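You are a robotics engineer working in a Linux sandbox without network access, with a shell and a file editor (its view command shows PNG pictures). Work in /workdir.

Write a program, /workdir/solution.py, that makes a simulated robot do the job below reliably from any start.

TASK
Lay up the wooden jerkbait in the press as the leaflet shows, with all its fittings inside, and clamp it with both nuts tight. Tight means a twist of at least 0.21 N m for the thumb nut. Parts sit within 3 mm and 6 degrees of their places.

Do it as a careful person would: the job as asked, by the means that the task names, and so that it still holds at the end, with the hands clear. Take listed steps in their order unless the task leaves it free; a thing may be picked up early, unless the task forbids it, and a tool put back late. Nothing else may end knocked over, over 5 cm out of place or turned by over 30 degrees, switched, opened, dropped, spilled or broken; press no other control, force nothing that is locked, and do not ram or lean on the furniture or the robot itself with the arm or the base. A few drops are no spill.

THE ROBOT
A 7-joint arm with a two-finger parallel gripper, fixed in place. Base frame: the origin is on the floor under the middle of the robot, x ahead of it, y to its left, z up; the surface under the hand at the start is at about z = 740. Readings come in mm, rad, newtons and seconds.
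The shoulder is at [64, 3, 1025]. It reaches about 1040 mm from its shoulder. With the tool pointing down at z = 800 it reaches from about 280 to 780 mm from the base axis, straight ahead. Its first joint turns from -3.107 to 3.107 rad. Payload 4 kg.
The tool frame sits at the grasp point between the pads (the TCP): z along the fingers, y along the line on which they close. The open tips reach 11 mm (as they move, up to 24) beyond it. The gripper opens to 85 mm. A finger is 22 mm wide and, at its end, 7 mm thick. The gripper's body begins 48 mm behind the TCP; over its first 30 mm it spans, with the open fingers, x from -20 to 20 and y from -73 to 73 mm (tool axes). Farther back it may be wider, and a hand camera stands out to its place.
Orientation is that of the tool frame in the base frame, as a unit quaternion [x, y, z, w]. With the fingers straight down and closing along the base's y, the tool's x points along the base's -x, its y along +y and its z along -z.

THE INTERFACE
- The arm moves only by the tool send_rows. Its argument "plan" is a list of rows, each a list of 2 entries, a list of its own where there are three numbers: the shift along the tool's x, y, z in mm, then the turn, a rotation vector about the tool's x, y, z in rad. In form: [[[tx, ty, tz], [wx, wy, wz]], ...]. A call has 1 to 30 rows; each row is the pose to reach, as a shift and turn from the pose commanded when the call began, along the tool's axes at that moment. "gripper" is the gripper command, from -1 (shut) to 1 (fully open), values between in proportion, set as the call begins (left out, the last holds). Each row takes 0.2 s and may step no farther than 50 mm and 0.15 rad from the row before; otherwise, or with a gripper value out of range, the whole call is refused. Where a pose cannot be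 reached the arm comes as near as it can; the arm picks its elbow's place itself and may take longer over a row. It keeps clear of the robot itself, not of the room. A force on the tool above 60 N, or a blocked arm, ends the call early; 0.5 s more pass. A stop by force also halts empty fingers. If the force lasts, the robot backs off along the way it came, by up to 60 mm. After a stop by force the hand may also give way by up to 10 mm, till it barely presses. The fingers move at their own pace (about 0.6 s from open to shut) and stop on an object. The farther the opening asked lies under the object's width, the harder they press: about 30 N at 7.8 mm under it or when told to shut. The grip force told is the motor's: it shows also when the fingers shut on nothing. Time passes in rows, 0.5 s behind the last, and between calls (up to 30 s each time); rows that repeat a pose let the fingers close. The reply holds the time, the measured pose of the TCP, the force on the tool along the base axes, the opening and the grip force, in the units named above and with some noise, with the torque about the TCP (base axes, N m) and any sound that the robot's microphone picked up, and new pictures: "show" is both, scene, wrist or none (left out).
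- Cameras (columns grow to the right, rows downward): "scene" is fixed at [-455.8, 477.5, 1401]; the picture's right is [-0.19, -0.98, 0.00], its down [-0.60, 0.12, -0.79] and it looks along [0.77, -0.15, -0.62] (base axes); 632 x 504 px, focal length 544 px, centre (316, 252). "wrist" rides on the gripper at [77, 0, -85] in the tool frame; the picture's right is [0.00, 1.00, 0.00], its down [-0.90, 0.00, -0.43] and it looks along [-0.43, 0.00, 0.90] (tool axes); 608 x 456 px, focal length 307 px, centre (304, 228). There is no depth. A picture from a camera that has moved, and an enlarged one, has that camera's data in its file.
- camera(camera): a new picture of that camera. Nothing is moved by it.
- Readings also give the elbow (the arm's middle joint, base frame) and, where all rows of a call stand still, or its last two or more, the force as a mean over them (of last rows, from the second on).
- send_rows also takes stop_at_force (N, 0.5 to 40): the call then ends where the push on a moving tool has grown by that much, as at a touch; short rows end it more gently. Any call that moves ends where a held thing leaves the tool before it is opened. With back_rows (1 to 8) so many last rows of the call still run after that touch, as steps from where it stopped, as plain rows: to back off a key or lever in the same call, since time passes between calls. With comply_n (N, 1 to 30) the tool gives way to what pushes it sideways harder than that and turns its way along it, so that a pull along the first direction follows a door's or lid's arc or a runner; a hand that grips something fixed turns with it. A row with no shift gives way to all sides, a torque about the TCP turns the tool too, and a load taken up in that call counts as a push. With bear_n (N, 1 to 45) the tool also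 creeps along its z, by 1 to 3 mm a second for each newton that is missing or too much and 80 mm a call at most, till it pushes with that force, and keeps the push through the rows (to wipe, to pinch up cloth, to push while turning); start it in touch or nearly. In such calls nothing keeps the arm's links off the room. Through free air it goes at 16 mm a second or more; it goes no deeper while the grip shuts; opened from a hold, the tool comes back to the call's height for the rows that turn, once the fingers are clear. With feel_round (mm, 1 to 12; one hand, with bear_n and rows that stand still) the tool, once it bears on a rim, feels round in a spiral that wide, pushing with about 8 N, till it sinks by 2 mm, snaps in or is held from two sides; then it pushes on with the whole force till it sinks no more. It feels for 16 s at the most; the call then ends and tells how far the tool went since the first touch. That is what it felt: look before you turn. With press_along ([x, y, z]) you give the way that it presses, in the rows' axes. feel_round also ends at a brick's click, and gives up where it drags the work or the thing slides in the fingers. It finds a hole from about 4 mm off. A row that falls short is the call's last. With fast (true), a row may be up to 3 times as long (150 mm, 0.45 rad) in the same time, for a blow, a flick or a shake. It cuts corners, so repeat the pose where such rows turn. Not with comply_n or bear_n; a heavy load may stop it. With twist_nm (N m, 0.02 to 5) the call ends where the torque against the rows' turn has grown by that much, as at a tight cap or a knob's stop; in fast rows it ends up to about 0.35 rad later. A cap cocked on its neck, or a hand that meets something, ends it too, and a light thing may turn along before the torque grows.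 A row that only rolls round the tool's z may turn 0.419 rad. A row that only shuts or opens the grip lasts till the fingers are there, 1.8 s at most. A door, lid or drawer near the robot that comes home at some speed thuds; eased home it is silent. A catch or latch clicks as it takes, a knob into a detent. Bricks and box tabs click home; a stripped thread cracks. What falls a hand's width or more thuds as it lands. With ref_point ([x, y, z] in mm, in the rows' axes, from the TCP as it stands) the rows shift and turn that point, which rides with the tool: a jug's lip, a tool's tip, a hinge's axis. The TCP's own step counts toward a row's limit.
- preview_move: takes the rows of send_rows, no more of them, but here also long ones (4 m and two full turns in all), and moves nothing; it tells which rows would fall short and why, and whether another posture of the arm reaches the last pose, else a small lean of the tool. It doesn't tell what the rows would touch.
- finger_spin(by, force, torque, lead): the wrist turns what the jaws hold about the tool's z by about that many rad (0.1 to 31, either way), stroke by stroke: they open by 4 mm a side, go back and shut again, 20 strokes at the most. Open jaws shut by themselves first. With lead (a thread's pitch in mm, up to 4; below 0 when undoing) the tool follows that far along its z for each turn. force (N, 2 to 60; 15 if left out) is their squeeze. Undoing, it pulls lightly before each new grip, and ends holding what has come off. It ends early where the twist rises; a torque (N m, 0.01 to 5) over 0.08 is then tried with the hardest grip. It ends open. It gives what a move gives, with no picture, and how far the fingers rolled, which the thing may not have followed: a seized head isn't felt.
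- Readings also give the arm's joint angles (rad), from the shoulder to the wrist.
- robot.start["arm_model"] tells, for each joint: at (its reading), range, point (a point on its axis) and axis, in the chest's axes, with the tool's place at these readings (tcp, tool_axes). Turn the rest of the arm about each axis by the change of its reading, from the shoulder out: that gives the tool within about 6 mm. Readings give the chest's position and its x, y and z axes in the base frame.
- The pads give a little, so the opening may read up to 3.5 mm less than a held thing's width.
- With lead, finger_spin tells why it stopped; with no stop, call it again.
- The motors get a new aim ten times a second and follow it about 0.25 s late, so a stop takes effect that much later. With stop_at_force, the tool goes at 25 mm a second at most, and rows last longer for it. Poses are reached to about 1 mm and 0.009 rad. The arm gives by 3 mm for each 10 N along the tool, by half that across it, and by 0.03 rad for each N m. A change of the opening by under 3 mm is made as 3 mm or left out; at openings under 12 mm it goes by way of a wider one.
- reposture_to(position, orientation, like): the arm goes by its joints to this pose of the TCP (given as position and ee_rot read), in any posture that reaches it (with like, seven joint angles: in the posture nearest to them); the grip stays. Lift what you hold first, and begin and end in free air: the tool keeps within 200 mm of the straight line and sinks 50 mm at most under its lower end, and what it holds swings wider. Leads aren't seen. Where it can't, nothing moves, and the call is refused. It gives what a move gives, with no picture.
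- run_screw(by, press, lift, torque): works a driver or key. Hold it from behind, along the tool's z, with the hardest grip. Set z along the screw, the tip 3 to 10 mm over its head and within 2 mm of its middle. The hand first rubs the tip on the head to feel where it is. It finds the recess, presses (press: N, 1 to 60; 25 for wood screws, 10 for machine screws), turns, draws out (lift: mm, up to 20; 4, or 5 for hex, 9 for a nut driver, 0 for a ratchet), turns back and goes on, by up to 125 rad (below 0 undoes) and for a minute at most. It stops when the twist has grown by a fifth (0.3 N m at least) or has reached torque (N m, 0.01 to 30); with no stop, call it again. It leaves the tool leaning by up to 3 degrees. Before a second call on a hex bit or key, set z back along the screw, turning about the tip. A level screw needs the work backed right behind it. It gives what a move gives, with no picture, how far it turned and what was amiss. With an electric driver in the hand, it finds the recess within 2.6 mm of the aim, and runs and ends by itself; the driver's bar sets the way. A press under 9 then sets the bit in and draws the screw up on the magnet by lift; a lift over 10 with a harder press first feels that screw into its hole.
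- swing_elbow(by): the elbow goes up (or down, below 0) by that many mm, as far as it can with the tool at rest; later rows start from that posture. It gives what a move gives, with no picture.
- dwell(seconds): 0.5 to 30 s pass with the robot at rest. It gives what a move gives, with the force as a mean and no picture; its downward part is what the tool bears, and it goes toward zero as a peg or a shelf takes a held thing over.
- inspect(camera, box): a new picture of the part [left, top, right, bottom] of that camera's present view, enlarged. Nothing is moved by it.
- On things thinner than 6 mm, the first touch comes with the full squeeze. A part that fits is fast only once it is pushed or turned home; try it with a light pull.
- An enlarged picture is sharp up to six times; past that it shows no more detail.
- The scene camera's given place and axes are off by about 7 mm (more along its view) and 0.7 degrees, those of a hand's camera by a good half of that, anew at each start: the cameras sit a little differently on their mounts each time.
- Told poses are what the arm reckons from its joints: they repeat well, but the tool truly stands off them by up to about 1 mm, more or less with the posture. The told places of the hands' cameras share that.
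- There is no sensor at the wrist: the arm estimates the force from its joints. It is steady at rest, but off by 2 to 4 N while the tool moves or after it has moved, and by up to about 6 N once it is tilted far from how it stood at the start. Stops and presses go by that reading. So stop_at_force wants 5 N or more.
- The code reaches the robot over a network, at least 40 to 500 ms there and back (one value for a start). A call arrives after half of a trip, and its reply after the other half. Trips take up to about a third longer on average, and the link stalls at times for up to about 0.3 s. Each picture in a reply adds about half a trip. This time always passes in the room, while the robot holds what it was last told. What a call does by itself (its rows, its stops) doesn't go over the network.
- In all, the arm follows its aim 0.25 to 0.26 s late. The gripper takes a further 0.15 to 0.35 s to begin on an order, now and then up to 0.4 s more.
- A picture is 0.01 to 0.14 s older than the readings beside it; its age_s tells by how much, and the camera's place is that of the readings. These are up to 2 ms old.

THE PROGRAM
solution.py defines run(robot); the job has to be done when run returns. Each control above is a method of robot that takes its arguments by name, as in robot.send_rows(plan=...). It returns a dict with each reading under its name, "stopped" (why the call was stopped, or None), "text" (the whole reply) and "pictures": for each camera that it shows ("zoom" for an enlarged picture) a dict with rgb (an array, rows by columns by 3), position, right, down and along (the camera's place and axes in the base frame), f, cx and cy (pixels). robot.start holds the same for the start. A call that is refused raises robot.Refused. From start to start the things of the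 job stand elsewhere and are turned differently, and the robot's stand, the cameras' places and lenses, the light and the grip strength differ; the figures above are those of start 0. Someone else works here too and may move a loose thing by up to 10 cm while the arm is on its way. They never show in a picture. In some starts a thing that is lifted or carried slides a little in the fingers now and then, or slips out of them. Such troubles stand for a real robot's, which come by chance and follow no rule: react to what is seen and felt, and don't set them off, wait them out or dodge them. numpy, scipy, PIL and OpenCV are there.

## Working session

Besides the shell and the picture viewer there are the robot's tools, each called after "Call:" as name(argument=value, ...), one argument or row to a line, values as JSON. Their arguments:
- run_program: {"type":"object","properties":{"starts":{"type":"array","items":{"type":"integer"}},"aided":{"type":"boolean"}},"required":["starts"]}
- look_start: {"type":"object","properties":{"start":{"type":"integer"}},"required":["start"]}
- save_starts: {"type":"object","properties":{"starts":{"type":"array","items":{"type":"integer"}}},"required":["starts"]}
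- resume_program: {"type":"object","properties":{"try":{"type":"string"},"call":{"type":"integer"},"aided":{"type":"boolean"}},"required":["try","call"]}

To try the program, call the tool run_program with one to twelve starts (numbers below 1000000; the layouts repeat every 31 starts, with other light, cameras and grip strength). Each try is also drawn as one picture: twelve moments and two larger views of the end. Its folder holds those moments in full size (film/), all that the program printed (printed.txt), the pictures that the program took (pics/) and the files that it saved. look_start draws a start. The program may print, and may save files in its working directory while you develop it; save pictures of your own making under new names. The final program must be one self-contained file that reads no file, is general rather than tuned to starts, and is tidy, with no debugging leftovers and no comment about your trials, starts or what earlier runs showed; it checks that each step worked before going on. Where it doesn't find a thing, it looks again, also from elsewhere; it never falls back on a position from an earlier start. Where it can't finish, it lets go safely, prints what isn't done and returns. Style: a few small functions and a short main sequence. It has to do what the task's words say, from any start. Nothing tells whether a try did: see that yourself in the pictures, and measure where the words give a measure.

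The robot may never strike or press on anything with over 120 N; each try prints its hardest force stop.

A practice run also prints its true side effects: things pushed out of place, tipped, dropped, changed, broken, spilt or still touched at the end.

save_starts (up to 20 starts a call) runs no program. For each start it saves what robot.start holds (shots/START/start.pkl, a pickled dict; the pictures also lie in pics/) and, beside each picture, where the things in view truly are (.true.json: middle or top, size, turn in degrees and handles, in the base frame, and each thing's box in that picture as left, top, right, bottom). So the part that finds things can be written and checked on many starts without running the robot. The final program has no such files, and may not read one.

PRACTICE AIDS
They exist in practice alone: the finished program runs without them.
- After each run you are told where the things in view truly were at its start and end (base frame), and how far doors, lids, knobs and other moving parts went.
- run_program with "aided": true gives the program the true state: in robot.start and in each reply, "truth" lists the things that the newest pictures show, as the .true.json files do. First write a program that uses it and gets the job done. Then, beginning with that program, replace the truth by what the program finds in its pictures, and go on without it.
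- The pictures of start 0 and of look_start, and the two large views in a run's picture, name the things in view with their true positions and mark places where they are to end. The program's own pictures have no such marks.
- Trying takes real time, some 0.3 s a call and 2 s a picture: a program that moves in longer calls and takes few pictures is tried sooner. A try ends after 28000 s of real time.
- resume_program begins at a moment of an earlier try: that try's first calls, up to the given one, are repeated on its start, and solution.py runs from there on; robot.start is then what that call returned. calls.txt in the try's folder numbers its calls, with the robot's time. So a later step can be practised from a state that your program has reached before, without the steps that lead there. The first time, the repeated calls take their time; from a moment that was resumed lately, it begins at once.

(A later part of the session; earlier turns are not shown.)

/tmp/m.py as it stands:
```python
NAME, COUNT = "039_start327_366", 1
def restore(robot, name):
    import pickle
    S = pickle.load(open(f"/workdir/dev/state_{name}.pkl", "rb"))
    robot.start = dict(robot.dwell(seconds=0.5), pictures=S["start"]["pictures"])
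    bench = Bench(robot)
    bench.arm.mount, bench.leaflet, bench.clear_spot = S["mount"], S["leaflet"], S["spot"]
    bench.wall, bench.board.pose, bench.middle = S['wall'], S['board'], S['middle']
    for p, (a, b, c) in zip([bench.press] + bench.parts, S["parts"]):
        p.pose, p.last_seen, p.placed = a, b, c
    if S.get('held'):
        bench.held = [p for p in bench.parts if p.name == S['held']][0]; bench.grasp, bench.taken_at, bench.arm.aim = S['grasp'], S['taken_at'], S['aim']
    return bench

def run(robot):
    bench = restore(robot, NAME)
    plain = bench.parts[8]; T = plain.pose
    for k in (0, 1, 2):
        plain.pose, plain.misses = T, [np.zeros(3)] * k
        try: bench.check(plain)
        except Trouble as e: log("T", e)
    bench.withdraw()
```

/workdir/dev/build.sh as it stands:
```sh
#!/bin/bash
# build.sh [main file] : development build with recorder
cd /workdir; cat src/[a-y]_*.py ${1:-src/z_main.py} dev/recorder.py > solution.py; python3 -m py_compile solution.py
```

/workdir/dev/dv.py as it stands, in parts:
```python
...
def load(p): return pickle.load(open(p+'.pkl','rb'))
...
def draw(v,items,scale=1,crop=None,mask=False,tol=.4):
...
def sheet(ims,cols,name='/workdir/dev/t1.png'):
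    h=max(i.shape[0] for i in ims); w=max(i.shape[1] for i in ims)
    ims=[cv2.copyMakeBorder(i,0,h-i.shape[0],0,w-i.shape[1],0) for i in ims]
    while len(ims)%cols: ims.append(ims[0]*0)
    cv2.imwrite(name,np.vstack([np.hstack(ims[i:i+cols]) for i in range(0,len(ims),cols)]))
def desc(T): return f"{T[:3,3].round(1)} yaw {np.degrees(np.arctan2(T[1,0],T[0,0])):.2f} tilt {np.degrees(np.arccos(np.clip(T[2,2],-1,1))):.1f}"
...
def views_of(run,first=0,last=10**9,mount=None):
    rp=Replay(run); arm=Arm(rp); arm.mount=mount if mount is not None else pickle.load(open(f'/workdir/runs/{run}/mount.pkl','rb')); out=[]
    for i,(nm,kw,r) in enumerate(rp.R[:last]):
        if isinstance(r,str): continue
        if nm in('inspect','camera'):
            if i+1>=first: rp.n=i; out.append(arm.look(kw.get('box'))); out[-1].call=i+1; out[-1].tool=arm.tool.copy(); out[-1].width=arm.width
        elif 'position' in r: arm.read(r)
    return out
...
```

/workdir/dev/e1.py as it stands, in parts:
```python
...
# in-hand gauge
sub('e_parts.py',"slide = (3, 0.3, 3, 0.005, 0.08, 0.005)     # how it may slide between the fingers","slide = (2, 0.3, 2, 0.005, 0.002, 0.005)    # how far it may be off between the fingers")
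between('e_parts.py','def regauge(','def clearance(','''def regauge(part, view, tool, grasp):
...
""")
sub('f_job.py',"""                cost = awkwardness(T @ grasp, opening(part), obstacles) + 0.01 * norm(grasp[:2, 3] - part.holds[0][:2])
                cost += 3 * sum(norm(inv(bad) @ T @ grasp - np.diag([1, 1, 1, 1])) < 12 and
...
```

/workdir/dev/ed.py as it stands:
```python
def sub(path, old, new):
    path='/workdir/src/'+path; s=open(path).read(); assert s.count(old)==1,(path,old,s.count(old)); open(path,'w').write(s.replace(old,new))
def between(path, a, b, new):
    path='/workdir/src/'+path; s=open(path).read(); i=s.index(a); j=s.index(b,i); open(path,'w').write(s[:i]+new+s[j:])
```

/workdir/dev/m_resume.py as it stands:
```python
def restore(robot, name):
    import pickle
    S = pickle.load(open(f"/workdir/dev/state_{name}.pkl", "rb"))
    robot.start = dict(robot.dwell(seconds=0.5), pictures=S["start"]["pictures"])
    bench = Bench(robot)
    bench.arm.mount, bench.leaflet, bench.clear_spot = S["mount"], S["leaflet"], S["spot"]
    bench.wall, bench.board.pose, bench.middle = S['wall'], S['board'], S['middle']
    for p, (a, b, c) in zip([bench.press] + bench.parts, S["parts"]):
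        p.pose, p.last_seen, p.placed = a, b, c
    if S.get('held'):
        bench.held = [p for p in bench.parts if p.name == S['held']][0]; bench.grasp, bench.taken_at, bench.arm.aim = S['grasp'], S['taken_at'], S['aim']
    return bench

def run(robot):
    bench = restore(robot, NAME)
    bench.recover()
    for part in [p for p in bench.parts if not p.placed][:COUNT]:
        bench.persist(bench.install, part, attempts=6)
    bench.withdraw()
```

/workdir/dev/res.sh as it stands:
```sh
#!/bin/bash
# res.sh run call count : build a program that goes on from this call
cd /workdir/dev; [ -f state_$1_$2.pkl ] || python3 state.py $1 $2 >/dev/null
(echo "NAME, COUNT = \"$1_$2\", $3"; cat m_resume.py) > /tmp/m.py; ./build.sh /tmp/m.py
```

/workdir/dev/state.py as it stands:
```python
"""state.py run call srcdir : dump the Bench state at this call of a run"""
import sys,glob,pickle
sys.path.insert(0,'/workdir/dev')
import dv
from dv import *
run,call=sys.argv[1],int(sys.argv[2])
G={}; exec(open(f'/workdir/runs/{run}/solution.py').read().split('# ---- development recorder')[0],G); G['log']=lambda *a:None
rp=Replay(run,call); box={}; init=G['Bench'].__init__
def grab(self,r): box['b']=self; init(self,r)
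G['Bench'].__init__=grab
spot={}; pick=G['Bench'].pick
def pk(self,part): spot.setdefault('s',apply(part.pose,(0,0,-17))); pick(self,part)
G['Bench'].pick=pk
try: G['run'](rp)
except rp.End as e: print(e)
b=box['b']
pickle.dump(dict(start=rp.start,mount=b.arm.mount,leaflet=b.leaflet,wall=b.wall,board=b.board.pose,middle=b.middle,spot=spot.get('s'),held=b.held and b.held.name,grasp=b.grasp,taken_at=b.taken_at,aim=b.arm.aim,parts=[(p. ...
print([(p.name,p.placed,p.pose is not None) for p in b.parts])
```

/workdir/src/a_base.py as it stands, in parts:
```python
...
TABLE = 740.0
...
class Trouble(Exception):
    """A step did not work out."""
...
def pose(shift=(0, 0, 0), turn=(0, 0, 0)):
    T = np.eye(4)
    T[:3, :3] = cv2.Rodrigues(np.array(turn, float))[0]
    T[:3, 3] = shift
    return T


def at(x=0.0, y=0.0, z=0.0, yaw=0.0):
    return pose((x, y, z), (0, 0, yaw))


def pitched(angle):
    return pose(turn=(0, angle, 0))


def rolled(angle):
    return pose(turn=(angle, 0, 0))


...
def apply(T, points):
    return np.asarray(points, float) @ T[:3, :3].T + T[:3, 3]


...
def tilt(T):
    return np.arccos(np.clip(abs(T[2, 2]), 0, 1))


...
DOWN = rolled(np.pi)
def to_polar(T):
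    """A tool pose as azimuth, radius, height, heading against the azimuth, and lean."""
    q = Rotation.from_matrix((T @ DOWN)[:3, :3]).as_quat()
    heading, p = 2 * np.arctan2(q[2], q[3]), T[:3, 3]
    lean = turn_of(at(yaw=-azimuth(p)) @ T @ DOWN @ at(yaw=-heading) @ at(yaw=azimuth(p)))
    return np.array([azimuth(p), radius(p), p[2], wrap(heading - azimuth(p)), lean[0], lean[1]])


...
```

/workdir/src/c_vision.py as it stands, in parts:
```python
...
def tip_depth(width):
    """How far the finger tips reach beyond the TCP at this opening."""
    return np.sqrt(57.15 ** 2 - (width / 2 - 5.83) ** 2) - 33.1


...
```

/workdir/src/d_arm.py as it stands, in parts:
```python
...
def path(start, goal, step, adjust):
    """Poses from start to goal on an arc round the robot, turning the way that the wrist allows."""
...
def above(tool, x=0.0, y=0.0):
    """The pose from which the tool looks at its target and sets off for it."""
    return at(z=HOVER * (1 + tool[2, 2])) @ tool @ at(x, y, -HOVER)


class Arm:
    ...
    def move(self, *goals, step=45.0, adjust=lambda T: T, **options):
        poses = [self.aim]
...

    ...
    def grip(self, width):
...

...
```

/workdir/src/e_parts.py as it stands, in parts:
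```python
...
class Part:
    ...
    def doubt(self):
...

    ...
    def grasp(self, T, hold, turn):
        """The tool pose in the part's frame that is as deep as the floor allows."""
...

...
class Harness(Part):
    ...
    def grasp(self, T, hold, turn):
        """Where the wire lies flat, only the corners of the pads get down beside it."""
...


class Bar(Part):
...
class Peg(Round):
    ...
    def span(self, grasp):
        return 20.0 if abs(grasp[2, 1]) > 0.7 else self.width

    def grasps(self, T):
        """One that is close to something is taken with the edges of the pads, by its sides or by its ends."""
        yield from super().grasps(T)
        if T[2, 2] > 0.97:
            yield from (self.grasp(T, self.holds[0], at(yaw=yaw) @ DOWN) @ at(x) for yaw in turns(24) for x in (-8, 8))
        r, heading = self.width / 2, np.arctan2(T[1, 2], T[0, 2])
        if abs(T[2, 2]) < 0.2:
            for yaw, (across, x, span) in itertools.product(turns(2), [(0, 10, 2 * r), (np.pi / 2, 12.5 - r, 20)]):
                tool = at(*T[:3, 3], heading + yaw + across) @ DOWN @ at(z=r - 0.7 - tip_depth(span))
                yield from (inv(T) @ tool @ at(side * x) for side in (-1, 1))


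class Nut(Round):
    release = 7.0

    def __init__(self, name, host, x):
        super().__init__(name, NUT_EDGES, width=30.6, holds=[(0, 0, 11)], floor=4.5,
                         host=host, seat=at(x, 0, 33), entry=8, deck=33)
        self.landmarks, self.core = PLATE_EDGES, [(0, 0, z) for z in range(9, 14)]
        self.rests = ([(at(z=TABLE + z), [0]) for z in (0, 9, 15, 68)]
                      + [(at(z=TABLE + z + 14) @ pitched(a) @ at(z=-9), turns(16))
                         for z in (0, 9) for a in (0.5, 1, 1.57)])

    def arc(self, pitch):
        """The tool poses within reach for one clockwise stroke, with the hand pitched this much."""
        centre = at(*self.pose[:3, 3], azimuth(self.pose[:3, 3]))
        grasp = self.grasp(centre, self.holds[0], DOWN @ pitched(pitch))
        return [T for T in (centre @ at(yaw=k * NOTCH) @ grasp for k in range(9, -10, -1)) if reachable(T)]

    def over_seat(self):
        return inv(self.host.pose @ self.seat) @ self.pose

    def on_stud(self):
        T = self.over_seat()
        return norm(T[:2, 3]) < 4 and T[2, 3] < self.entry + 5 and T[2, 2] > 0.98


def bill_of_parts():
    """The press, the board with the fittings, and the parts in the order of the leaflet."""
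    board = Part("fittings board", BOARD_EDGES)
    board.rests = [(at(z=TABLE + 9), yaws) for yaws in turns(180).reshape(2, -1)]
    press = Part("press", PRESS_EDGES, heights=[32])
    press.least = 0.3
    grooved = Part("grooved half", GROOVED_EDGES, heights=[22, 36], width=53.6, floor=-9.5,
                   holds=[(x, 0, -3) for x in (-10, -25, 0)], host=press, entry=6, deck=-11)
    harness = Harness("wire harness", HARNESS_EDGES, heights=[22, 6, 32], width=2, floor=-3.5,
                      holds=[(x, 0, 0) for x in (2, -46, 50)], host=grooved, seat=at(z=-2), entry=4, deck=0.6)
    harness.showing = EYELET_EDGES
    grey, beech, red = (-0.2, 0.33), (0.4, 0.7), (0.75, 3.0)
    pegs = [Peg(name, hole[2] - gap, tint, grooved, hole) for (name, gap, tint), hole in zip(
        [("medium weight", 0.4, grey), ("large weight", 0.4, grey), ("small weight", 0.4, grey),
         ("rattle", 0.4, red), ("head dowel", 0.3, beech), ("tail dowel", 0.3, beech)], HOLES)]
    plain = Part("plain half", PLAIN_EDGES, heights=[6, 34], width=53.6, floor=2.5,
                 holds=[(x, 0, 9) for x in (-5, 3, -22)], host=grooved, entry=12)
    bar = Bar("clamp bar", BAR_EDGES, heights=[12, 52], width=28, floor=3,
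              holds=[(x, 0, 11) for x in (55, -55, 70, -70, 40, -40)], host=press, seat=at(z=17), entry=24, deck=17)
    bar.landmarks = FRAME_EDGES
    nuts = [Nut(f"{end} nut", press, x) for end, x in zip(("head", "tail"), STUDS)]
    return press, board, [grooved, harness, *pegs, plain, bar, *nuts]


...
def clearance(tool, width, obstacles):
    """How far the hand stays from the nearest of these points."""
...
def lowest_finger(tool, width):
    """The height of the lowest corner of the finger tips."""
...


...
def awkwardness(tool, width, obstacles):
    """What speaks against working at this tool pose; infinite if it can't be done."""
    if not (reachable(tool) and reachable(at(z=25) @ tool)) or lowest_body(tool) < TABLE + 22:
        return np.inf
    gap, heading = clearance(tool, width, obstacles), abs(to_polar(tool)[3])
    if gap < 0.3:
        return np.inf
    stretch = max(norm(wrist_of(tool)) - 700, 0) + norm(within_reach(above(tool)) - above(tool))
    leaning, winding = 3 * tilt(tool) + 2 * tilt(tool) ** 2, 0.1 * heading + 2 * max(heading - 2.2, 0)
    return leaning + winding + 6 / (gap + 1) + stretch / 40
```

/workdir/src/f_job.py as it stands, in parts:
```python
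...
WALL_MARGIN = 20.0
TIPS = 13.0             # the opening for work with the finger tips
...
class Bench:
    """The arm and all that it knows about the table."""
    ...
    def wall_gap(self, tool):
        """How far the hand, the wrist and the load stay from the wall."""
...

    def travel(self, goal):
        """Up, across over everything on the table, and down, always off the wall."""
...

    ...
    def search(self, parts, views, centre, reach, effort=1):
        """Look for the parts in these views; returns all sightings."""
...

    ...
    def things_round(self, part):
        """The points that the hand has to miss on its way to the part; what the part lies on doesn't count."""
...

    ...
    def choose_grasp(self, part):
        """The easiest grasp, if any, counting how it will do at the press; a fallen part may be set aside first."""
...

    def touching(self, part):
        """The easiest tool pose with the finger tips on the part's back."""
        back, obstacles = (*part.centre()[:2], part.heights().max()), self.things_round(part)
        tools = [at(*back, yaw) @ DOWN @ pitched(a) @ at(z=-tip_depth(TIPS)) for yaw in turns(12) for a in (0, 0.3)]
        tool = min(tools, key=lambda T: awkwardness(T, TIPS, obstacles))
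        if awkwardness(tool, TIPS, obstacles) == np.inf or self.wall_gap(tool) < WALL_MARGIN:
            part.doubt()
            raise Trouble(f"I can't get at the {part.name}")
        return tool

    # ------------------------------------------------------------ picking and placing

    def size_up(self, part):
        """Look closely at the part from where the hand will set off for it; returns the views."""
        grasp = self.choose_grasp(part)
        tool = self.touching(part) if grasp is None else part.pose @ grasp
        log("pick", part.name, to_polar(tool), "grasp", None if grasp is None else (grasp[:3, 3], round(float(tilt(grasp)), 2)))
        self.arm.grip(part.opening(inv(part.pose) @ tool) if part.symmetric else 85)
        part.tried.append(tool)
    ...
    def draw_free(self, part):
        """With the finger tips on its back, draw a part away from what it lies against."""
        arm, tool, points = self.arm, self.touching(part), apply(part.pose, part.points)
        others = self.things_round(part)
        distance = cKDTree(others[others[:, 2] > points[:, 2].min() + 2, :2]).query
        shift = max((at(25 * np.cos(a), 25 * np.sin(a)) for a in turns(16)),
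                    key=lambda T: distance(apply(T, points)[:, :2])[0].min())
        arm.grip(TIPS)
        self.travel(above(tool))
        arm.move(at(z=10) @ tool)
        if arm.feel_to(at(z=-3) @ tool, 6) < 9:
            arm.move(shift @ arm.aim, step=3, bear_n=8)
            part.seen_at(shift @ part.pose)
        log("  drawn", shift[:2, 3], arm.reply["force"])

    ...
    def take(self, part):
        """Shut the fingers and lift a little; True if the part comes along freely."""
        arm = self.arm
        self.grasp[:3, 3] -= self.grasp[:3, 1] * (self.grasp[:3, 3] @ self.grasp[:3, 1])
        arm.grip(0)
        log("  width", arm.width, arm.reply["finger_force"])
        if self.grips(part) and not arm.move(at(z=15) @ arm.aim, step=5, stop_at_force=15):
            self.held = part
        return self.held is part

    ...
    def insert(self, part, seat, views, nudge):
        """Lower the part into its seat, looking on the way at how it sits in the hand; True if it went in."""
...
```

View /workdir/dev/t1.png

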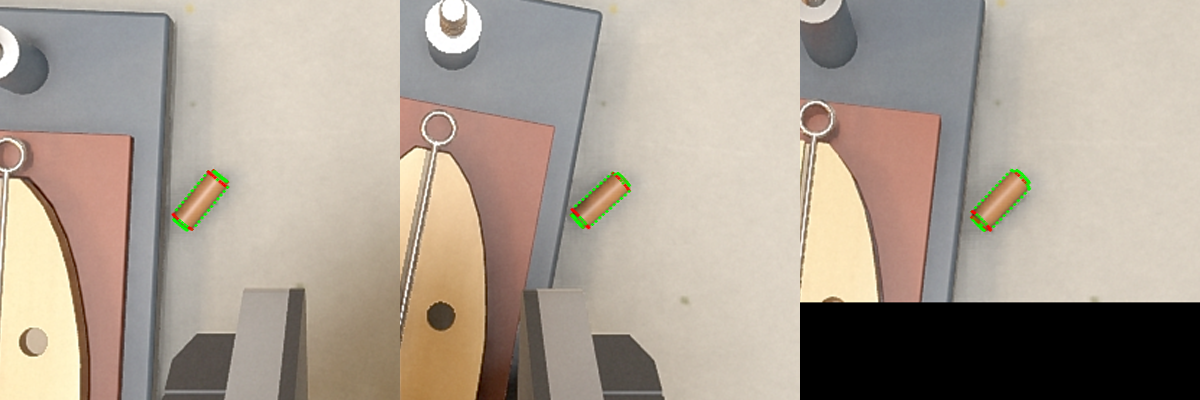

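```bash
cd /workdir && python3 - <<'E'
import sys; sys.path.insert(0,'dev')
from ed import *
between('f_job.py','    def touching(self, part):','    # ------------------------------------------------------------ picking','''    def touching(self, part):
        """The easiest tool pose with the tips of the shut fingers on the part's back, near its middle."""
        points, centre, obstacles = apply(part.pose, part.points), part.centre(), self.things_round(part)
        spots = np.vstack([centre, points[::len(points) // 30]])
        spots[:, 2] = points[cKDTree(points[:, :2]).query(spots[:, :2], len(points) // 15)[1], 2].max(1)
        options = [(awkwardness(T, 0, obstacles) + 0.03 * norm(spot - centre), T) for spot in spots
                   for T in (at(*spot, yaw) @ DOWN @ pitched(a) @ at(z=-tip_depth(0))
                             for yaw in turns(12) for a in (0, 0.3))]
        cost, tool = min(options, key=lambda option: option[0])
        if cost == np.inf or self.wall_gap(tool) < WALL_MARGIN:
            part.doubt()
            raise Trouble(f"I can't get at the {part.name}")
        return tool

''')
sub('f_job.py','''        arm.grip(TIPS)
        self.travel(above(tool))
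        arm.move(at(z=10) @ tool)''','''        arm.grip(0)
        self.travel(above(tool))
        arm.move(at(z=10) @ tool)''')
sub('e_parts.py','for z in (0, 9) for a in (0.5, 1, 1.57)])','for z in (0, 9, 65) for a in (0.5, 1, 1.57)])')
sub('e_parts.py','''    bar = Bar("clamp bar"''','''    for half, lean in itertools.product((grooved, plain), (rolled(-0.55), rolled(0.55))):
        half.rests.append((at(z=TABLE - apply(lean, half.points)[:, 2].min()) @ lean, turns(180)))
    bar = Bar("clamp bar"''')
sub('e_parts.py','''    if gap < 0.3:
''','''    if gap < 0.3 or lowest_finger(tool, width) < TABLE - 5:
''')
E
cd dev; python3 - <<'E'
from dv import *
import dv,time
dv.log=lambda *a:None
def bench(name):
    S=pickle.load(open(f'state_{name}.pkl','rb'))
    class R: start=S['start']
    b=Bench(R); b.leaflet=S['leaflet']; b.wall=S['wall']; b.board.pose=S['board']
    for p,(a,l,c) in zip([b.press]+b.parts,S['parts']): p.pose,p.last_seen,p.placed=a,l,c
    return b
ims=[]
for run,call,n,k,c in [('042_start1',548,30,6,(502,482)),('042_start27',708,15,8,(341,434)),('042_start30',154,15,1,(332,435)),('042_start30',982,30,11,(211,447))]:
    b=bench(f'{run}_{call}'); d=b.parts[k]; vs=views_of(run,call+1,call+n+1); d.pose=None
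    t=time.time(); F=b.search([d],vs,np.array([*c,740.]),200,3); F.sort(key=lambda f:-f[0])
    print(run,d.name,[(round(f[0],2),desc(f[1])) for f in F[:2]],round(time.time()-t,1))
    if d.pose is None: continue
    g=b.choose_grasp(d); t=time.time()
    if g is None:
        T=b.touching(d); print('  touch',apply(inv(d.pose)@T,(0,0,tip_depth(0))),to_polar(T),clearance(T,0,b.things_round(d)),round(time.time()-t,1))
    else: print('  grasp',g[:3,3],tilt(d.pose@g))
E
```

```text
042_start1 head dowel [(np.float64(0.64), '[497.5 480.3 744.3] yaw -5.98 tilt 89.0'), (np.float64(0.64), '[497.5 480.3 744.2] yaw -4.48 tilt 88.9')] 1.9
  touch [-3.66 -2.59 10.05] [  0.82 655.13 771.92  -0.29  -0.     0.  ] 6.505047922367002 1.7
042_start27 plain half [(np.float64(0.66), '[320.7 452.8 755.2] yaw -146.95 tilt 37.6'), (np.float64(0.35), '[340.3 409.6 752.3] yaw -150.48 tilt 13.3')] 2.6
  grasp [-5.   -0.   22.56] 0.655380135273657
042_start30 wire harness [(np.float64(0.72), '[342.5 466.5 741.1] yaw 165.65 tilt 1.4'), (np.float64(0.71), '[342.5 466.6 740.9] yaw 165.65 tilt 2.0')] 3.5
  touch [-23.63 -33.16   0.93] [  1.   584.09 764.96   0.04  -0.    -0.  ] 27.081181151308385 1.8
042_start30 tail nut [(np.float64(0.59), '[214.2 445.  810.3] yaw 0.65 tilt 47.6'), (np.float64(0.32), '[219.9 445.4 805.8] yaw 22.00 tilt 11.2')] 2.4
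  grasp [-3.95 -0.34 28.69] 0.33124305232439555
```

```bash
cd /workdir && dev/res.sh 042_start27 708 1
```

```text
(no output)
```

Call:
resume_program(
  try="042_start27",
  call=708,
  aided=true,
)

```text
start 27: the program ran to its end; ended at 1070 s after 142 calls; force stops 0; side effects: none; picture: runs/043_start27/film.png
truly, at the start (base frame, mm): glue press middle [356.0, 419.0, 777.0], turned -147.0 degrees; grooved lure half middle [115.0, 549.0, 757.0], turned -44.0 degrees; wire harness middle [220.0, 660.0, 762.0], turned -44.0 degrees; large lead weight middle [537.0, 198.0, 747.0], turned -133.0 degrees; medium lead weight middle [665.0, 126.0, 759.0], turned -92.0 degrees; small lead weight middle [642.0, 162.0, 759.0], turned 107.0 degrees; red rattle middle [727.0, 177.0, 759.0], turned -154.0 degrees; beech dowel middle [593.0, 229.0, 759.0], turned 10.0 degrees; beech dowel middle [701.0, 159.0, 759.0], turned -10.0 degrees; plain lure half middle [170.0, 607.0, 757.0], turned -44.0 degrees; clamp bar middle [722.0, 68.0, 763.0], turned 51.0 degrees; thumb nut middle [629.0, 207.0, 757.0], turned -39.0 degrees; thumb nut middle [659.0, 245.0, 757.0], turned 172.0 degrees; jerkbait board middle [174.0, 611.0, 750.0], turned -44.0 degrees
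truly, at the end (base frame, mm): glue press middle [356.0, 419.0, 777.0], turned -147.0 degrees; grooved lure half middle [357.0, 420.0, 763.0], turned -147.0 degrees; wire harness middle [346.0, 445.0, 773.0], turned -147.0 degrees; large lead weight middle [360.0, 438.0, 774.0], turned -45.0 degrees; medium lead weight middle [389.0, 456.0, 774.0], turned -66.0 degrees; small lead weight middle [340.0, 424.0, 774.0], turned 77.0 degrees; red rattle middle [371.0, 413.0, 774.0], turned 170.0 degrees; beech dowel middle [330.0, 389.0, 774.0], turned 155.0 degrees; beech dowel middle [407.0, 438.0, 774.0], turned 77.0 degrees; plain lure half middle [326.0, 456.0, 765.0], turned -147.0 degrees; clamp bar middle [722.0, 68.0, 763.0], turned 51.0 degrees; thumb nut middle [630.0, 206.0, 757.0], turned -36.0 degrees; thumb nut middle [659.0, 245.0, 757.0], turned 172.0 degrees; jerkbait board middle [174.0, 611.0, 750.0], turned -44.0 degrees; jerkbait leaflet middle [699.0, 523.0, 873.0], turned -53.0 degrees
Setback: the plain half won't go in.
Setback: the arm fell short.
Setback: the arm fell short.
Setback: the arm fell short.
Setback: the arm fell short.
Setback: the arm fell short.
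Traceback (most recent call last):
  File "solution.py", line 1261, in draw_free
    arm.move(shift @ arm.aim, step=3, bear_n=8)
    ~~~~~~~~^^^^^^^^^^^^^^^^^^^^^^^^^^^^^^^^^^^
  File "solution.py", line 531, in move
    return self.follow(poses[1:] + poses[-1:], **options)
           ~~~~~~~~~~~^^^^^^^^^^^^^^^^^^^^^^^^^^^^^^^^^^^
  File "solution.py", line 523, in follow
    raise Trouble(stop or "the arm fell short")
<run_path>.Trouble: the arm fell short
calls 142 cpu 21
```

```bash
cd /workdir && cut -c1-150 runs/043_start27/log.txt; dev/res.sh 042_start1 548 1
```

```text
[2] find plain half [341.3 434.  882.1]
[17] found plain half 0.69 [320.72 452.63 755.73] 0.66
[17] pick plain half [  1.07 535.41 774.78  -0.55  -0.5    0.44] grasp (array([-7.26, -0.  , 23.98]), 0.15)
[22]   confirm plain half 0.6 shift [-0.88 -0.09  2.16] at [319.83 452.54 757.89] tilt 0.682 colour 0.0
[25]   feel None short -0.4 [0.6, 0.1, -0.1]
[26]   confirm plain half 0.63 shift [ 0.01 -0.17 -0.21] at [319.84 452.37 757.68] tilt 0.68 colour 0.0
[28]   feel None short 1.97 [-1.1, 0.4, 2.9]
[29]   width 53.6 20.8
[31] place plain half [  0.95 519.68 809.14  -0.37   0.    -0.  ]
[35]   host grooved half 0.6 0.56 shift [-0.09  0.21  0.33] at [357.1  420.35 772.73] tilt 0.0
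[36]   in hand 1.0 0.58 moved [ 0.14 -0.08 -1.31] [-1.65 -0.02 -4.99]
[39]   in hand 1.0 0.59 moved [ 0.06  0.11 -0.38] [-1.2   0.13 -1.07]
[39]   host grooved half 0.6 0.0 shift [0. 0. 0.] at [357.1  420.35 772.73] tilt 0.0
[41]   feel stop short 13.82 [-1.6, -1.4, 1.0]
[42] place plain half [  0.95 519.6  807.78  -0.38   0.01  -0.01]
[46]   host grooved half 0.64 0.59 shift [ 0.11 -0.09 -0.06] at [357.21 420.25 772.67] tilt 0.0
[47]   in hand 1.0 0.59 moved [-0.17  0.01 -0.53] [ 0.47 -0.45 -1.65]
[50]   in hand 1.0 0.62 moved [ 0.06  0.03 -0.43] [ 0.18 -0.3   0.  ]
[50]   host grooved half 0.64 0.0 shift [-0. -0. -0.] at [357.21 420.25 772.67] tilt 0.0
[52]   feel stop short 14.04 [-0.2, -1.8, -0.3]
[53] place plain half [  0.95 519.69 806.75  -0.38   0.    -0.01]
[57]   host grooved half 0.61 0.6 shift [-0.02  0.38  0.61] at [357.18 420.64 773.28] tilt 0.0
[58]   in hand 1.0 0.58 moved [-0.17  0.01 -0.66] [ 0.69 -0.22  0.61]
[61]   in hand 1.0 0.6 moved [ 0.01  0.01 -0.14] [ 0.77 -0.19 -0.25]
[61]   host grooved half 0.61 0.0 shift [0.   0.   0.01] at [357.19 420.64 773.29] tilt 0.0
[63]   feel stop short 14.02 [-0.9, -0.5, 0.1]
[64] place plain half [  0.95 520.14 806.58  -0.38   0.    -0.01]
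[68]   host grooved half 0.65 0.62 shift [-0.01 -0.25 -0.54] at [357.17 420.39 772.75] tilt 0.0
[69]   in hand 1.0 0.57 moved [-0.07 -0.    0.36] [ 0.96 -0.22 -0.26]
[72]   in hand 1.0 0.61 moved [ 0.05 -0.   -0.32] [ 0.77 -0.1   0.16]
[72]   host grooved half 0.65 0.0 shift [-0.   -0.   -0.01] at [357.17 420.39 772.74] tilt 0.0
[74]   feel stop short 13.82 [-2.1, -0.9, 0.4]
[75] TROUBLE the plain half won't go in
[79]   feel None short 0.85 [-0.1, -0.1, 2.0]
[82] pick plain half [  1.06 547.91 777.16  -0.48  -0.61   0.32] grasp (array([-22.  ,  -0.  ,  22.56]), 0.0)
[87]   confirm plain half 0.59 shift [ 0.87 -1.88 -1.82] at [320.28 450.86 757.88] tilt 0.732 colour 0.0
[91]   feel None short -0.16 [-0.8, 0.2, 0.5]
[92] TROUBLE the arm fell short
[94] pick plain half [  1.05 530.44 809.46  -0.    -0.     0.  ] grasp None
[99]   confirm plain half 0.62 shift [ 4.91 -3.09  2.31] at [325.19 447.78 760.19] tilt 0.834 colour 0.0
[103]   feel None short 1.15 [-2.5, 0.4, 2.4]
[104] TROUBLE the arm fell short
[106] pick plain half [  1.04 530.56 812.15   0.01  -0.    -0.  ] grasp None
[111]   confirm plain half 0.61 shift [0.4  0.04 0.19] at [325.59 447.82 760.38] tilt 0.834 colour 0.0
[115]   feel None short 1.86 [-3.3, -0.7, 5.2]
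[116] TROUBLE the arm fell short
[118] pick plain half [  1.04 530.8  812.34   0.01  -0.    -0.  ] grasp None
[123]   confirm plain half 0.6 shift [ 0.8   2.04 -1.01] at [326.39 449.86 759.37] tilt 0.79 colour 0.0
[127]   feel None short 0.71 [-0.9, 1.9, 1.8]
[128] TROUBLE the arm fell short
[130] pick plain half [  1.04 532.86 811.19   0.01  -0.    -0.  ] grasp None
[135]   confirm plain half 0.62 shift [0.5  1.42 0.47] at [326.89 451.28 759.84] tilt 0.796 colour 0.0
[139]   feel None short 0.6 [-1.7, -0.2, 1.0]
[140] TROUBLE the arm fell short
Traceback (most recent call last):
  File "solution.py", line 1585, in run
    try: _run(rec)
         ~~~~^^^^^
  File "solution.py", line 1557, in run
    bench.persist(bench.install, part, attempts=6)
    ~~~~~~~~~~~~~^^^^^^^^^^^^^^^^^^^^^^^^^^^^^^^^^
  File "solution.py", line 1526, in persist
    return step(*arguments)
  File "solution.py", line 1500, in install
    self.pick(part)
    ~~~~~~~~~^^^^^^
  File "solution.py", line 1271, in pick
    self.draw_free(part)
    ~~~~~~~~~~~~~~^^^^^^
  File "solution.py", line 1261, in draw_free
    arm.move(shift @ arm.aim, step=3, bear_n=8)
    ~~~~~~~~^^^^^^^^^^^^^^^^^^^^^^^^^^^^^^^^^^^
  File "solution.py", line 531, in move
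    return self.follow(poses[1:] + poses[-1:], **options)
           ~~~~~~~~~~~^^^^^^^^^^^^^^^^^^^^^^^^^^^^^^^^^^^
  File "solution.py", line 523, in follow
    raise Trouble(stop or "the arm fell short")
<run_path>.Trouble: the arm fell short
```

Call:
resume_program(
  try="042_start1",
  call=548,
  aided=true,
)

```text
start 1: the program ran to its end; ended at 876 s after 120 calls; force stops 0; side effects: none; picture: runs/044_start1/film.png
truly, at the start (base frame, mm): glue press middle [389.0, 461.0, 777.0], turned -139.0 degrees; grooved lure half middle [126.0, 590.0, 757.0], turned -54.0 degrees; wire harness middle [250.0, 678.0, 762.0], turned -54.0 degrees; large lead weight middle [607.0, 104.0, 761.0], turned -44.0 degrees; medium lead weight middle [628.0, 223.0, 759.0], turned -62.0 degrees; small lead weight middle [545.0, 261.0, 759.0], turned 50.0 degrees; red rattle middle [679.0, 297.0, 759.0], turned 85.0 degrees; beech dowel middle [521.0, 187.0, 761.0], turned -44.0 degrees; plain lure half middle [191.0, 636.0, 757.0], turned -54.0 degrees; clamp bar middle [693.0, 92.0, 763.0], turned -122.0 degrees; thumb nut middle [600.0, 295.0, 757.0], turned 19.0 degrees; thumb nut middle [683.0, 218.0, 757.0], turned -44.0 degrees; weights board middle [641.0, 189.0, 747.0], turned -44.0 degrees
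truly, at the end (base frame, mm): glue press middle [389.0, 461.0, 777.0], turned -139.0 degrees; grooved lure half middle [389.0, 461.0, 763.0], turned -139.0 degrees; wire harness middle [378.0, 474.0, 770.0], turned -139.0 degrees; large lead weight middle [389.0, 479.0, 774.0], turned -2.0 degrees; medium lead weight middle [415.0, 500.0, 774.0], turned -5.0 degrees; small lead weight middle [371.0, 462.0, 774.0], turned -137.0 degrees; red rattle middle [404.0, 456.0, 774.0], turned 72.0 degrees; beech dowel middle [521.0, 187.0, 761.0], turned -44.0 degrees; beech dowel middle [512.0, 498.0, 744.0], turned -37.0 degrees; plain lure half middle [191.0, 636.0, 757.0], turned -55.0 degrees; clamp bar middle [693.0, 92.0, 763.0], turned -122.0 degrees; thumb nut middle [600.0, 295.0, 757.0], turned 19.0 degrees; thumb nut middle [683.0, 218.0, 757.0], turned -44.0 degrees; weights board middle [641.0, 189.0, 747.0], turned -44.0 degrees; jerkbait board middle [195.0, 639.0, 750.0], turned -54.0 degrees
Setback: I can't get the fingers round the head dowel.
Setback: the head dowel is not where I expected it.
Setback: I can't get the fingers round the head dowel.
Setback: the head dowel is not where I expected it.
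Setback: I can't get the fingers round the head dowel.
Setback: the head dowel is not where I expected it.
Traceback (most recent call last):
  File "solution.py", line 1268, in pick
    views = self.size_up(part)
  File "solution.py", line 1247, in size_up
    self.confirm(part, views, part.edges)
    ~~~~~~~~~~~~^^^^^^^^^^^^^^^^^^^^^^^^^
  File "solution.py", line 1155, in confirm
    raise Trouble(f"the {part.name} is not where I expected it")
<run_path>.Trouble: the head dowel is not where I expected it
calls 120 cpu 21
```

```bash
cd /workdir && grep -v "in hand\|host" runs/044_start1/log.txt | cut -c1-130; dev/res.sh 042_start30 154 1
```

```text
[2] find head dowel [502.3 481.9 881.4]
[32] found head dowel 0.61 [497.57 480.61 742.21] 1.55
[32] pick head dowel [  0.82 655.43 769.83   1.28  -0.    -0.  ] grasp None
[37]   confirm head dowel 0.61 shift [0.12 1.36 2.67] at [497.69 481.97 744.88] tilt 1.544 colour 0.0
[41]   feel None short 2.06 [-1.9, -0.2, 3.6]
[42]   drawn [ 17.68 -17.68] [-5.1, 4.8, 7.5]
[42] TROUBLE I can't get the fingers round the head dowel
[44] pick head dowel [  0.81 641.46 766.69   2.42  -0.23  -0.26] grasp (array([-21.49,   0.05,  12.28]), 1.2)
[49]   confirm head dowel 0.09 shift [-0.56  0.35  0.73] at [514.81 464.64 745.61] tilt 1.498 colour 0.49
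[49] TROUBLE the head dowel is not where I expected it
[50] find head dowel [515.37 464.29 744.88]
[80] found head dowel 0.61 [512.54 498.01 744.1 ] 1.54
[80] pick head dowel [  0.83 665.13 771.3   -0.3   -0.     0.  ] grasp None
[85]   confirm head dowel 0.64 shift [0.43 1.2  0.56] at [512.98 499.2  744.65] tilt 1.566 colour 0.0
[89]   feel None short 2.05 [-1.4, 0.1, 3.6]
[90]   drawn [ 17.68 -17.68] [-3.8, 3.9, 7.1]
[90] TROUBLE I can't get the fingers round the head dowel
[92] pick head dowel [  0.79 654.56 762.87   0.27   0.26  -0.94] grasp (array([-18.31,   0.01,  19.36]), 0.6)
[97]   confirm head dowel 0.08 shift [-0.   -0.11  0.77] at [530.65 481.41 745.43] tilt 1.547 colour 0.49
[97] found head dowel 0.78 [510.52 497.85 742.64] 1.56
[97] TROUBLE the head dowel is not where I expected it
[100] pick head dowel [  0.83 663.38 770.02  -0.3   -0.     0.  ] grasp None
[105]   confirm head dowel 0.64 shift [ 0.24 -0.49  1.18] at [510.76 497.36 743.82] tilt 1.566 colour 0.0
[109]   feel None short 2.88 [-1.4, -0.6, 3.0]
[110]   drawn [ 17.68 -17.68] [-3.4, 4.1, 8.0]
[110] TROUBLE I can't get the fingers round the head dowel
[112] pick head dowel [  0.79 651.94 763.3    0.23   0.2   -0.85] grasp (array([-19.56,  -0.01,  18.91]), 0.7)
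[117]   confirm head dowel 0.09 shift [ 0.17 -0.06  0.72] at [528.61 479.62 744.54] tilt 1.539 colour 0.49
[117] found head dowel 0.67 [510.6  497.22 742.77] 1.56
[117] TROUBLE the head dowel is not where I expected it
Traceback (most recent call last):
  File "solution.py", line 1585, in run
    try: _run(rec)
         ~~~~^^^^^
  File "solution.py", line 1557, in run
    bench.persist(bench.install, part, attempts=6)
    ~~~~~~~~~~~~~^^^^^^^^^^^^^^^^^^^^^^^^^^^^^^^^^
  File "solution.py", line 1526, in persist
    return step(*arguments)
  File "solution.py", line 1500, in install
    self.pick(part)
    ~~~~~~~~~^^^^^^
  File "solution.py", line 1268, in pick
    views = self.size_up(part)
  File "solution.py", line 1247, in size_up
    self.confirm(part, views, part.edges)
    ~~~~~~~~~~~~^^^^^^^^^^^^^^^^^^^^^^^^^
  File "solution.py", line 1155, in confirm
    raise Trouble(f"the {part.name} is not where I expected it")
<run_path>.Trouble: the head dowel is not where I expected it
```

Call:
resume_program(
  try="042_start30",
  call=154,
  aided=true,
)

```text
start 30: the program ran to its end; ended at 280 s after 60 calls; force stops 0; side effects: none; picture: runs/045_start30/film.png
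truly, at the start (base frame, mm): glue press middle [341.0, 412.0, 777.0], turned 166.0 degrees; grooved lure half middle [-5.0, 613.0, 757.0], turned -60.0 degrees; wire harness middle [128.0, 689.0, 762.0], turned -60.0 degrees; large lead weight middle [555.0, 255.0, 759.0], turned 167.0 degrees; medium lead weight middle [595.0, 260.0, 759.0], turned -14.0 degrees; small lead weight middle [497.0, 219.0, 759.0], turned -151.0 degrees; red rattle middle [607.0, 156.0, 759.0], turned -63.0 degrees; beech dowel middle [555.0, 304.0, 759.0], turned -45.0 degrees; plain lure half middle [65.0, 653.0, 757.0], turned -60.0 degrees; clamp bar middle [600.0, 99.0, 763.0], turned 41.0 degrees; thumb nut middle [472.0, 257.0, 757.0], turned 156.0 degrees; thumb nut middle [586.0, 192.0, 757.0], turned -49.0 degrees; jerkbait board middle [69.0, 655.0, 750.0], turned -60.0 degrees; jerkbait leaflet middle [487.0, 646.0, 873.0], turned -46.0 degrees
truly, at the end (base frame, mm): glue press middle [341.0, 412.0, 777.0], turned 166.0 degrees; grooved lure half middle [341.0, 412.0, 763.0], turned 166.0 degrees; wire harness middle [346.0, 429.0, 770.0], turned 166.0 degrees; large lead weight middle [555.0, 255.0, 759.0], turned 167.0 degrees; medium lead weight middle [595.0, 260.0, 759.0], turned -14.0 degrees; small lead weight middle [497.0, 219.0, 759.0], turned -151.0 degrees; red rattle middle [607.0, 156.0, 759.0], turned -63.0 degrees; beech dowel middle [555.0, 304.0, 759.0], turned -45.0 degrees; beech dowel middle [548.0, 163.0, 759.0], turned 13.0 degrees; plain lure half middle [65.0, 653.0, 757.0], turned -60.0 degrees; clamp bar middle [600.0, 99.0, 763.0], turned 41.0 degrees; thumb nut middle [472.0, 257.0, 757.0], turned 156.0 degrees; thumb nut middle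 [586.0, 192.0, 757.0], turned -49.0 degrees; jerkbait leaflet middle [487.0, 646.0, 873.0], turned -46.0 degrees; jerkbait board middle [69.0, 655.0, 750.0], turned -60.0 degrees
Setback: I can't get the fingers round the wire harness.
calls 60 cpu 10
```

```bash
cd /workdir && grep -v "in hand\|host" runs/045_start30/log.txt | cut -c1-130
```

```text
[2] find wire harness [332.2 435.5 869.6]
[17] found wire harness 0.77 [342.46 466.73 740.57] 0.01
[17] pick wire harness [  1.   584.27 764.74   0.04  -0.    -0.  ] grasp None
[22]   confirm wire harness 0.63 shift [ 0.07 -0.26  0.35] at [342.53 466.47 740.92] tilt 0.0 colour 0.0
[26]   feel stop short 3.32 [1.4, 0.3, 3.1]
[27]   drawn [ 9.57 23.1 ] [-1.6, -0.1, 7.9]
[27] TROUBLE I can't get the fingers round the wire harness
[29] pick wire harness [  1.03 569.74 764.63  -1.28   0.38   0.11] grasp (array([ 1.21, -0.  , 23.71]), 0.4)
[34]   confirm wire harness 0.59 shift [ 0.69 -3.45 -0.89] at [352.79 486.13 740.03] tilt 0.001 colour 0.0
[37]   feel None short 0.43 [0.5, 1.4, 1.3]
[38]   confirm wire harness 0.59 shift [-0.16 -0.02 -0.02] at [352.63 486.11 740.02] tilt 0.001 colour 0.0
[40]   feel None short 2.8 [1.3, 0.6, 6.4]
[41]   width 2.0 32.8
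[43] place wire harness [  0.97 498.44 800.73  -1.22   0.37   0.14]
[53]   feel None short 0.29 [-0.8, 0.8, 2.8]
[59]   confirm wire harness 0.54 shift [ 0.3  -0.18 -3.99] at [342.1  411.97 769.68] tilt 0.0 colour 0.0
[59] CHECK wire harness 0.93 [-0.37 -0.74 -0.31]
```

```bash
cd /workdir/dev && cp ../runs/042_start1/mount.pkl ../runs/044_start1/ && python3 - <<'E'
from dv import *
ims=[]
for a,b,p in [(35,38,(498,482,744)),(47,50,(505,485,744)),(83,86,(512,498,744)),(103,106,(511,497,744))]:
    for v in views_of('044_start1',a,b)[-1:]: ims.append(draw(v,[],crop=(np.array(p,float),120)))
sheet(ims,4)
E
```

```text
(no output)
```

View /workdir/dev/t1.png

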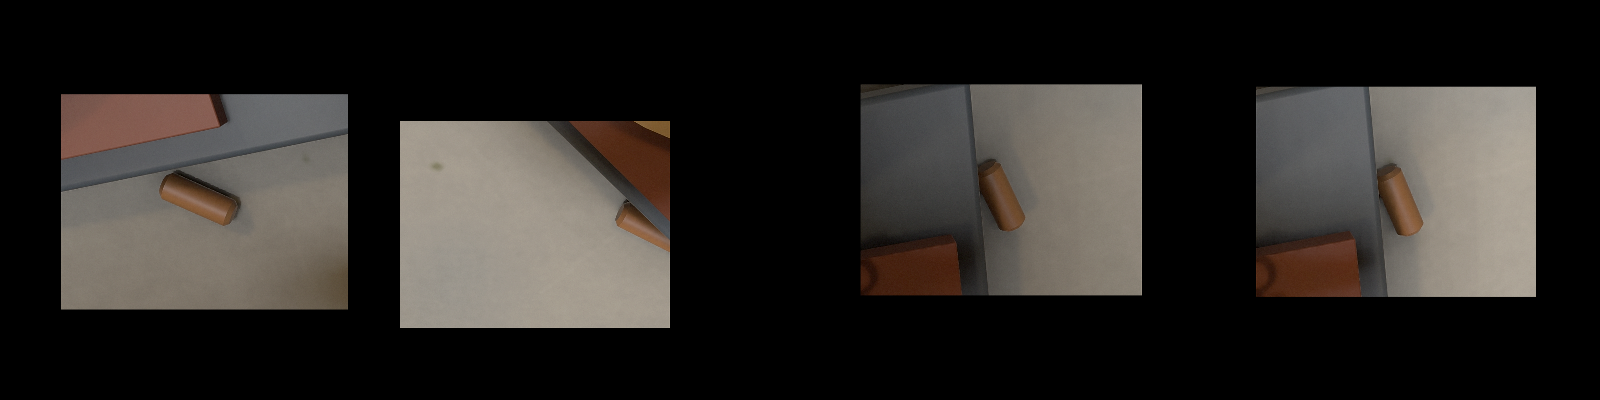

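```bash
cd /workdir && python3 - <<'E'
import sys; sys.path.insert(0,'dev')
from ed import *
sub('e_parts.py','''        return 20.0 if abs(grasp[2, 1]) > 0.7 else self.width
''','''        return 20 * abs(grasp[2, 1]) + self.width * norm(grasp[:2, 1])

    def handicap(self, grasp):
        """Taken askew, it turns as the fingers shut."""
        return super().handicap(grasp) + 10 * abs(grasp[2, 1]) * norm(grasp[:2, 1])
''')
between('e_parts.py','''        r, heading = self.width / 2, np.arctan2(T[1, 2], T[0, 2])''','''class Nut(Round):''','''        elif abs(T[2, 2]) < 0.2:
            r, heading = self.width / 2, np.arctan2(T[1, 2], T[0, 2])
            for (yaw, x), skew in itertools.product(zip(turns(4), 2 * (10, 12.5 - r)), (0, -0.35, 0.35)):
                tool = at(*T[:3, 3], heading + yaw + skew) @ DOWN @ at(z=r - 0.7 - tip_depth(20))
                yield from (inv(T) @ tool @ at(side * x) for side in (-1, 1))


''')
E
cd dev; cat > t_peg.py <<'E'
from dv import *
import dv,time
dv.log=lambda *a:None
def bench(name):
    S=pickle.load(open(f'state_{name}.pkl','rb'))
    class R: start=S['start']
    b=Bench(R); b.leaflet=S['leaflet']; b.wall=S['wall']; b.board.pose=S['board']
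    for p,(a,l,c) in zip([b.press]+b.parts,S['parts']): p.pose,p.last_seen,p.placed=a,l,c
    return b
b=bench('042_start1_548')
for k in (6,3):
  d=b.parts[k]; r=d.width/2; keep=d.pose
  for x,side in [(-117,1),(0,1),(50,-1),(135,-1)]:
    out=[]
    for a in np.radians(np.arange(0,180,10)):
        d.pose=b.press.pose@at(x,side*(45+10*abs(np.sin(a))+r*abs(np.cos(a))-.5),-32+r,a)@pitched(np.pi/2)
        g=b.choose_grasp(d); out.append('-' if g is None else str(round(np.degrees(np.arcsin(min(abs(g[2,1]),1))))))
    print(d.name,x,side,' '.join(out))
  d.pose=keep
E
python3 t_peg.py
```

```text
head dowel -117 1 90 - 70 70 - 20 0 0 0 0 0 0 0 20 20 70 70 -
head dowel 0 1 90 - 70 70 - 0 0 0 0 0 0 0 0 0 - 70 70 -
head dowel 50 -1 90 - 70 70 - 20 0 0 0 0 0 0 0 0 - 70 70 -
head dowel 135 -1 90 - 70 70 70 20 0 0 0 0 0 0 0 20 - 70 70 -
large weight -117 1 90 - 70 70 - 20 0 0 0 0 0 0 0 20 - 70 70 -
large weight 0 1 90 - 70 70 - 20 0 0 0 0 0 0 0 20 - 70 70 -
large weight 50 -1 90 - 70 70 - 20 0 0 0 0 0 0 0 20 - 70 70 -
large weight 135 -1 90 - 70 70 20 0 0 0 0 0 0 0 0 0 20 70 70 -
```

```bash
cd /workdir && python3 - <<'E'
import sys; sys.path.insert(0,'dev')
from ed import *
sub('e_parts.py','(0, -0.35, 0.35)):','np.linspace(-0.5, 0.5, 7)):')
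E
cd dev; python3 t_peg.py; cd ..; dev/res.sh 042_start1 548 1
```

```text
head dowel -117 1 90 80 71 61 61 19 0 0 0 0 0 0 0 10 61 61 71 80
head dowel 0 1 90 80 71 61 61 0 0 0 0 0 0 0 0 0 61 61 71 80
head dowel 50 -1 90 80 71 61 61 29 0 0 0 0 0 0 0 0 61 61 71 80
head dowel 135 -1 90 80 80 71 61 19 10 0 0 0 0 0 0 19 29 61 71 80
large weight -117 1 90 80 71 61 29 19 0 0 0 0 0 0 0 10 29 61 71 80
large weight 0 1 90 80 71 61 29 19 0 0 0 0 0 0 0 19 29 61 71 80
large weight 50 -1 90 80 71 61 29 19 0 0 0 0 0 0 0 19 29 61 71 80
large weight 135 -1 90 80 71 71 61 0 0 0 0 0 0 0 0 0 29 61 71 80
```

Call:
resume_program(
  try="042_start1",
  call=548,
  aided=true,
)

```text
start 1: the program ran to its end; ended at 919 s after 247 calls; force stops 0; side effects: none; picture: runs/046_start1/film.png
truly, at the start (base frame, mm): glue press middle [389.0, 461.0, 777.0], turned -139.0 degrees; grooved lure half middle [126.0, 590.0, 757.0], turned -54.0 degrees; wire harness middle [250.0, 678.0, 762.0], turned -54.0 degrees; large lead weight middle [607.0, 104.0, 761.0], turned -44.0 degrees; medium lead weight middle [628.0, 223.0, 759.0], turned -62.0 degrees; small lead weight middle [545.0, 261.0, 759.0], turned 50.0 degrees; red rattle middle [679.0, 297.0, 759.0], turned 85.0 degrees; beech dowel middle [521.0, 187.0, 761.0], turned -44.0 degrees; plain lure half middle [191.0, 636.0, 757.0], turned -54.0 degrees; clamp bar middle [693.0, 92.0, 763.0], turned -122.0 degrees; thumb nut middle [600.0, 295.0, 757.0], turned 19.0 degrees; thumb nut middle [683.0, 218.0, 757.0], turned -44.0 degrees; weights board middle [641.0, 189.0, 747.0], turned -44.0 degrees
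truly, at the end (base frame, mm): glue press middle [389.0, 461.0, 777.0], turned -139.0 degrees; grooved lure half middle [389.0, 461.0, 763.0], turned -139.0 degrees; wire harness middle [374.0, 484.0, 773.0], turned -139.0 degrees; large lead weight middle [389.0, 479.0, 774.0], turned -5.0 degrees; medium lead weight middle [415.0, 500.0, 774.0], turned -5.0 degrees; small lead weight middle [371.0, 462.0, 774.0], turned -135.0 degrees; red rattle middle [404.0, 456.0, 774.0], turned 72.0 degrees; plain lure half middle [191.0, 636.0, 757.0], turned -55.0 degrees; clamp bar middle [693.0, 92.0, 763.0], turned -122.0 degrees; thumb nut middle [600.0, 295.0, 757.0], turned 19.0 degrees; thumb nut middle [683.0, 218.0, 757.0], turned -44.0 degrees; jerkbait board middle [195.0, 639.0, 750.0], turned -54.0 degrees; jerkbait leaflet middle [660.0, 660.0, 873.0], turned -56.0 degrees; weights board middle [641.0, 189.0, 747.0], turned -44.0 degrees
Setback: I get no hold of the head dowel.
Setback: the head dowel is not where I expected it.
Setback: the arm fell short.
Setback: the head dowel is not where I expected it.
Setback: I can't get at the head dowel.
Setback: the head dowel is not where I expected it.
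Traceback (most recent call last):
  File "solution.py", line 1272, in pick
    views = self.size_up(part)
  File "solution.py", line 1251, in size_up
    self.confirm(part, views, part.edges)
    ~~~~~~~~~~~~^^^^^^^^^^^^^^^^^^^^^^^^^
  File "solution.py", line 1159, in confirm
    raise Trouble(f"the {part.name} is not where I expected it")
<run_path>.Trouble: the head dowel is not where I expected it
calls 247 cpu 37
```

```bash
cd /workdir && grep -v "in hand\|host" runs/046_start1/log.txt | cut -c1-130 | head -40
```

```text
[2] find head dowel [502.3 481.9 881.4]
[32] found head dowel 0.6 [497.68 480.52 741.87] 1.54
[32] pick head dowel [  0.82 646.49 762.47   1.15  -0.    -0.  ] grasp (array([-20.47,  -8.1 ,   3.47]), 1.54)
[37]   confirm head dowel 0.75 shift [0.63 0.91 2.69] at [498.31 481.43 744.57] tilt 1.567 colour 0.0
[40]   feel None short 0.25 [-1.0, 1.3, 0.5]
[41]   confirm head dowel 0.7 shift [-0.    0.02 -0.04] at [498.3  481.44 744.53] tilt 1.566 colour 0.0
[43]   feel None short -0.03 [-1.5, 1.2, 0.3]
[44]   width 7.7 23.9
[44] TROUBLE I get no hold of the head dowel
[46] pick head dowel [  0.82 648.89 765.13   1.32  -0.    -0.  ] grasp (array([-20.57,  -7.49,   4.17]), 1.57)
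[51]   confirm head dowel 0.16 shift [-0.55  1.25  2.72] at [497.76 482.7  747.25] tilt 1.538 colour 0.0
[51] TROUBLE the head dowel is not where I expected it
[52] find head dowel [498.3  481.44 744.53]
[82] found head dowel 0.58 [339.26 462.73 767.44] 0.2
[82] pick head dowel [  1.03 542.8  801.44   0.02  -0.    -0.  ] grasp None
[87]   confirm head dowel 0.5 shift [-0.52  0.47 -2.85] at [338.74 463.2  764.59] tilt 0.267 colour 0.0
[91]   feel None short 0.18 [-1.0, 0.7, 0.5]
[92] TROUBLE the arm fell short
[94] pick head dowel [  1.03 540.61 798.72   0.02  -0.    -0.  ] grasp None
[99]   confirm head dowel 0.24 shift [-0.91  0.52  0.55] at [337.83 463.72 765.14] tilt 0.329 colour 0.0
[99] TROUBLE the head dowel is not where I expected it
[100] find head dowel [338.74 463.2  764.59]
[210] found head dowel 0.45 [526.8  179.85 751.23] 0.03
[210] TROUBLE I can't get at the head dowel
[211] find head dowel [338.74 463.2  764.59]
[241] found head dowel 0.48 [299.22 403.82 775.66] 0.06
[241] pick head dowel [  1.04 469.3  800.93  -1.56  -0.06  -0.  ] grasp (array([-2.11,  1.22, 25.16]), 0.12)
[246]   confirm head dowel 0.36 shift [-0.4   0.18 -2.05] at [298.82 403.99 773.61] tilt 0.0 colour 0.0
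[246] TROUBLE the head dowel is not where I expected it
Traceback (most recent call last):
  File "solution.py", line 1589, in run
    try: _run(rec)
         ~~~~^^^^^
  File "solution.py", line 1561, in run
    bench.persist(bench.install, part, attempts=6)
    ~~~~~~~~~~~~~^^^^^^^^^^^^^^^^^^^^^^^^^^^^^^^^^
  File "solution.py", line 1530, in persist
    return step(*arguments)
  File "solution.py", line 1504, in install
    self.pick(part)
```

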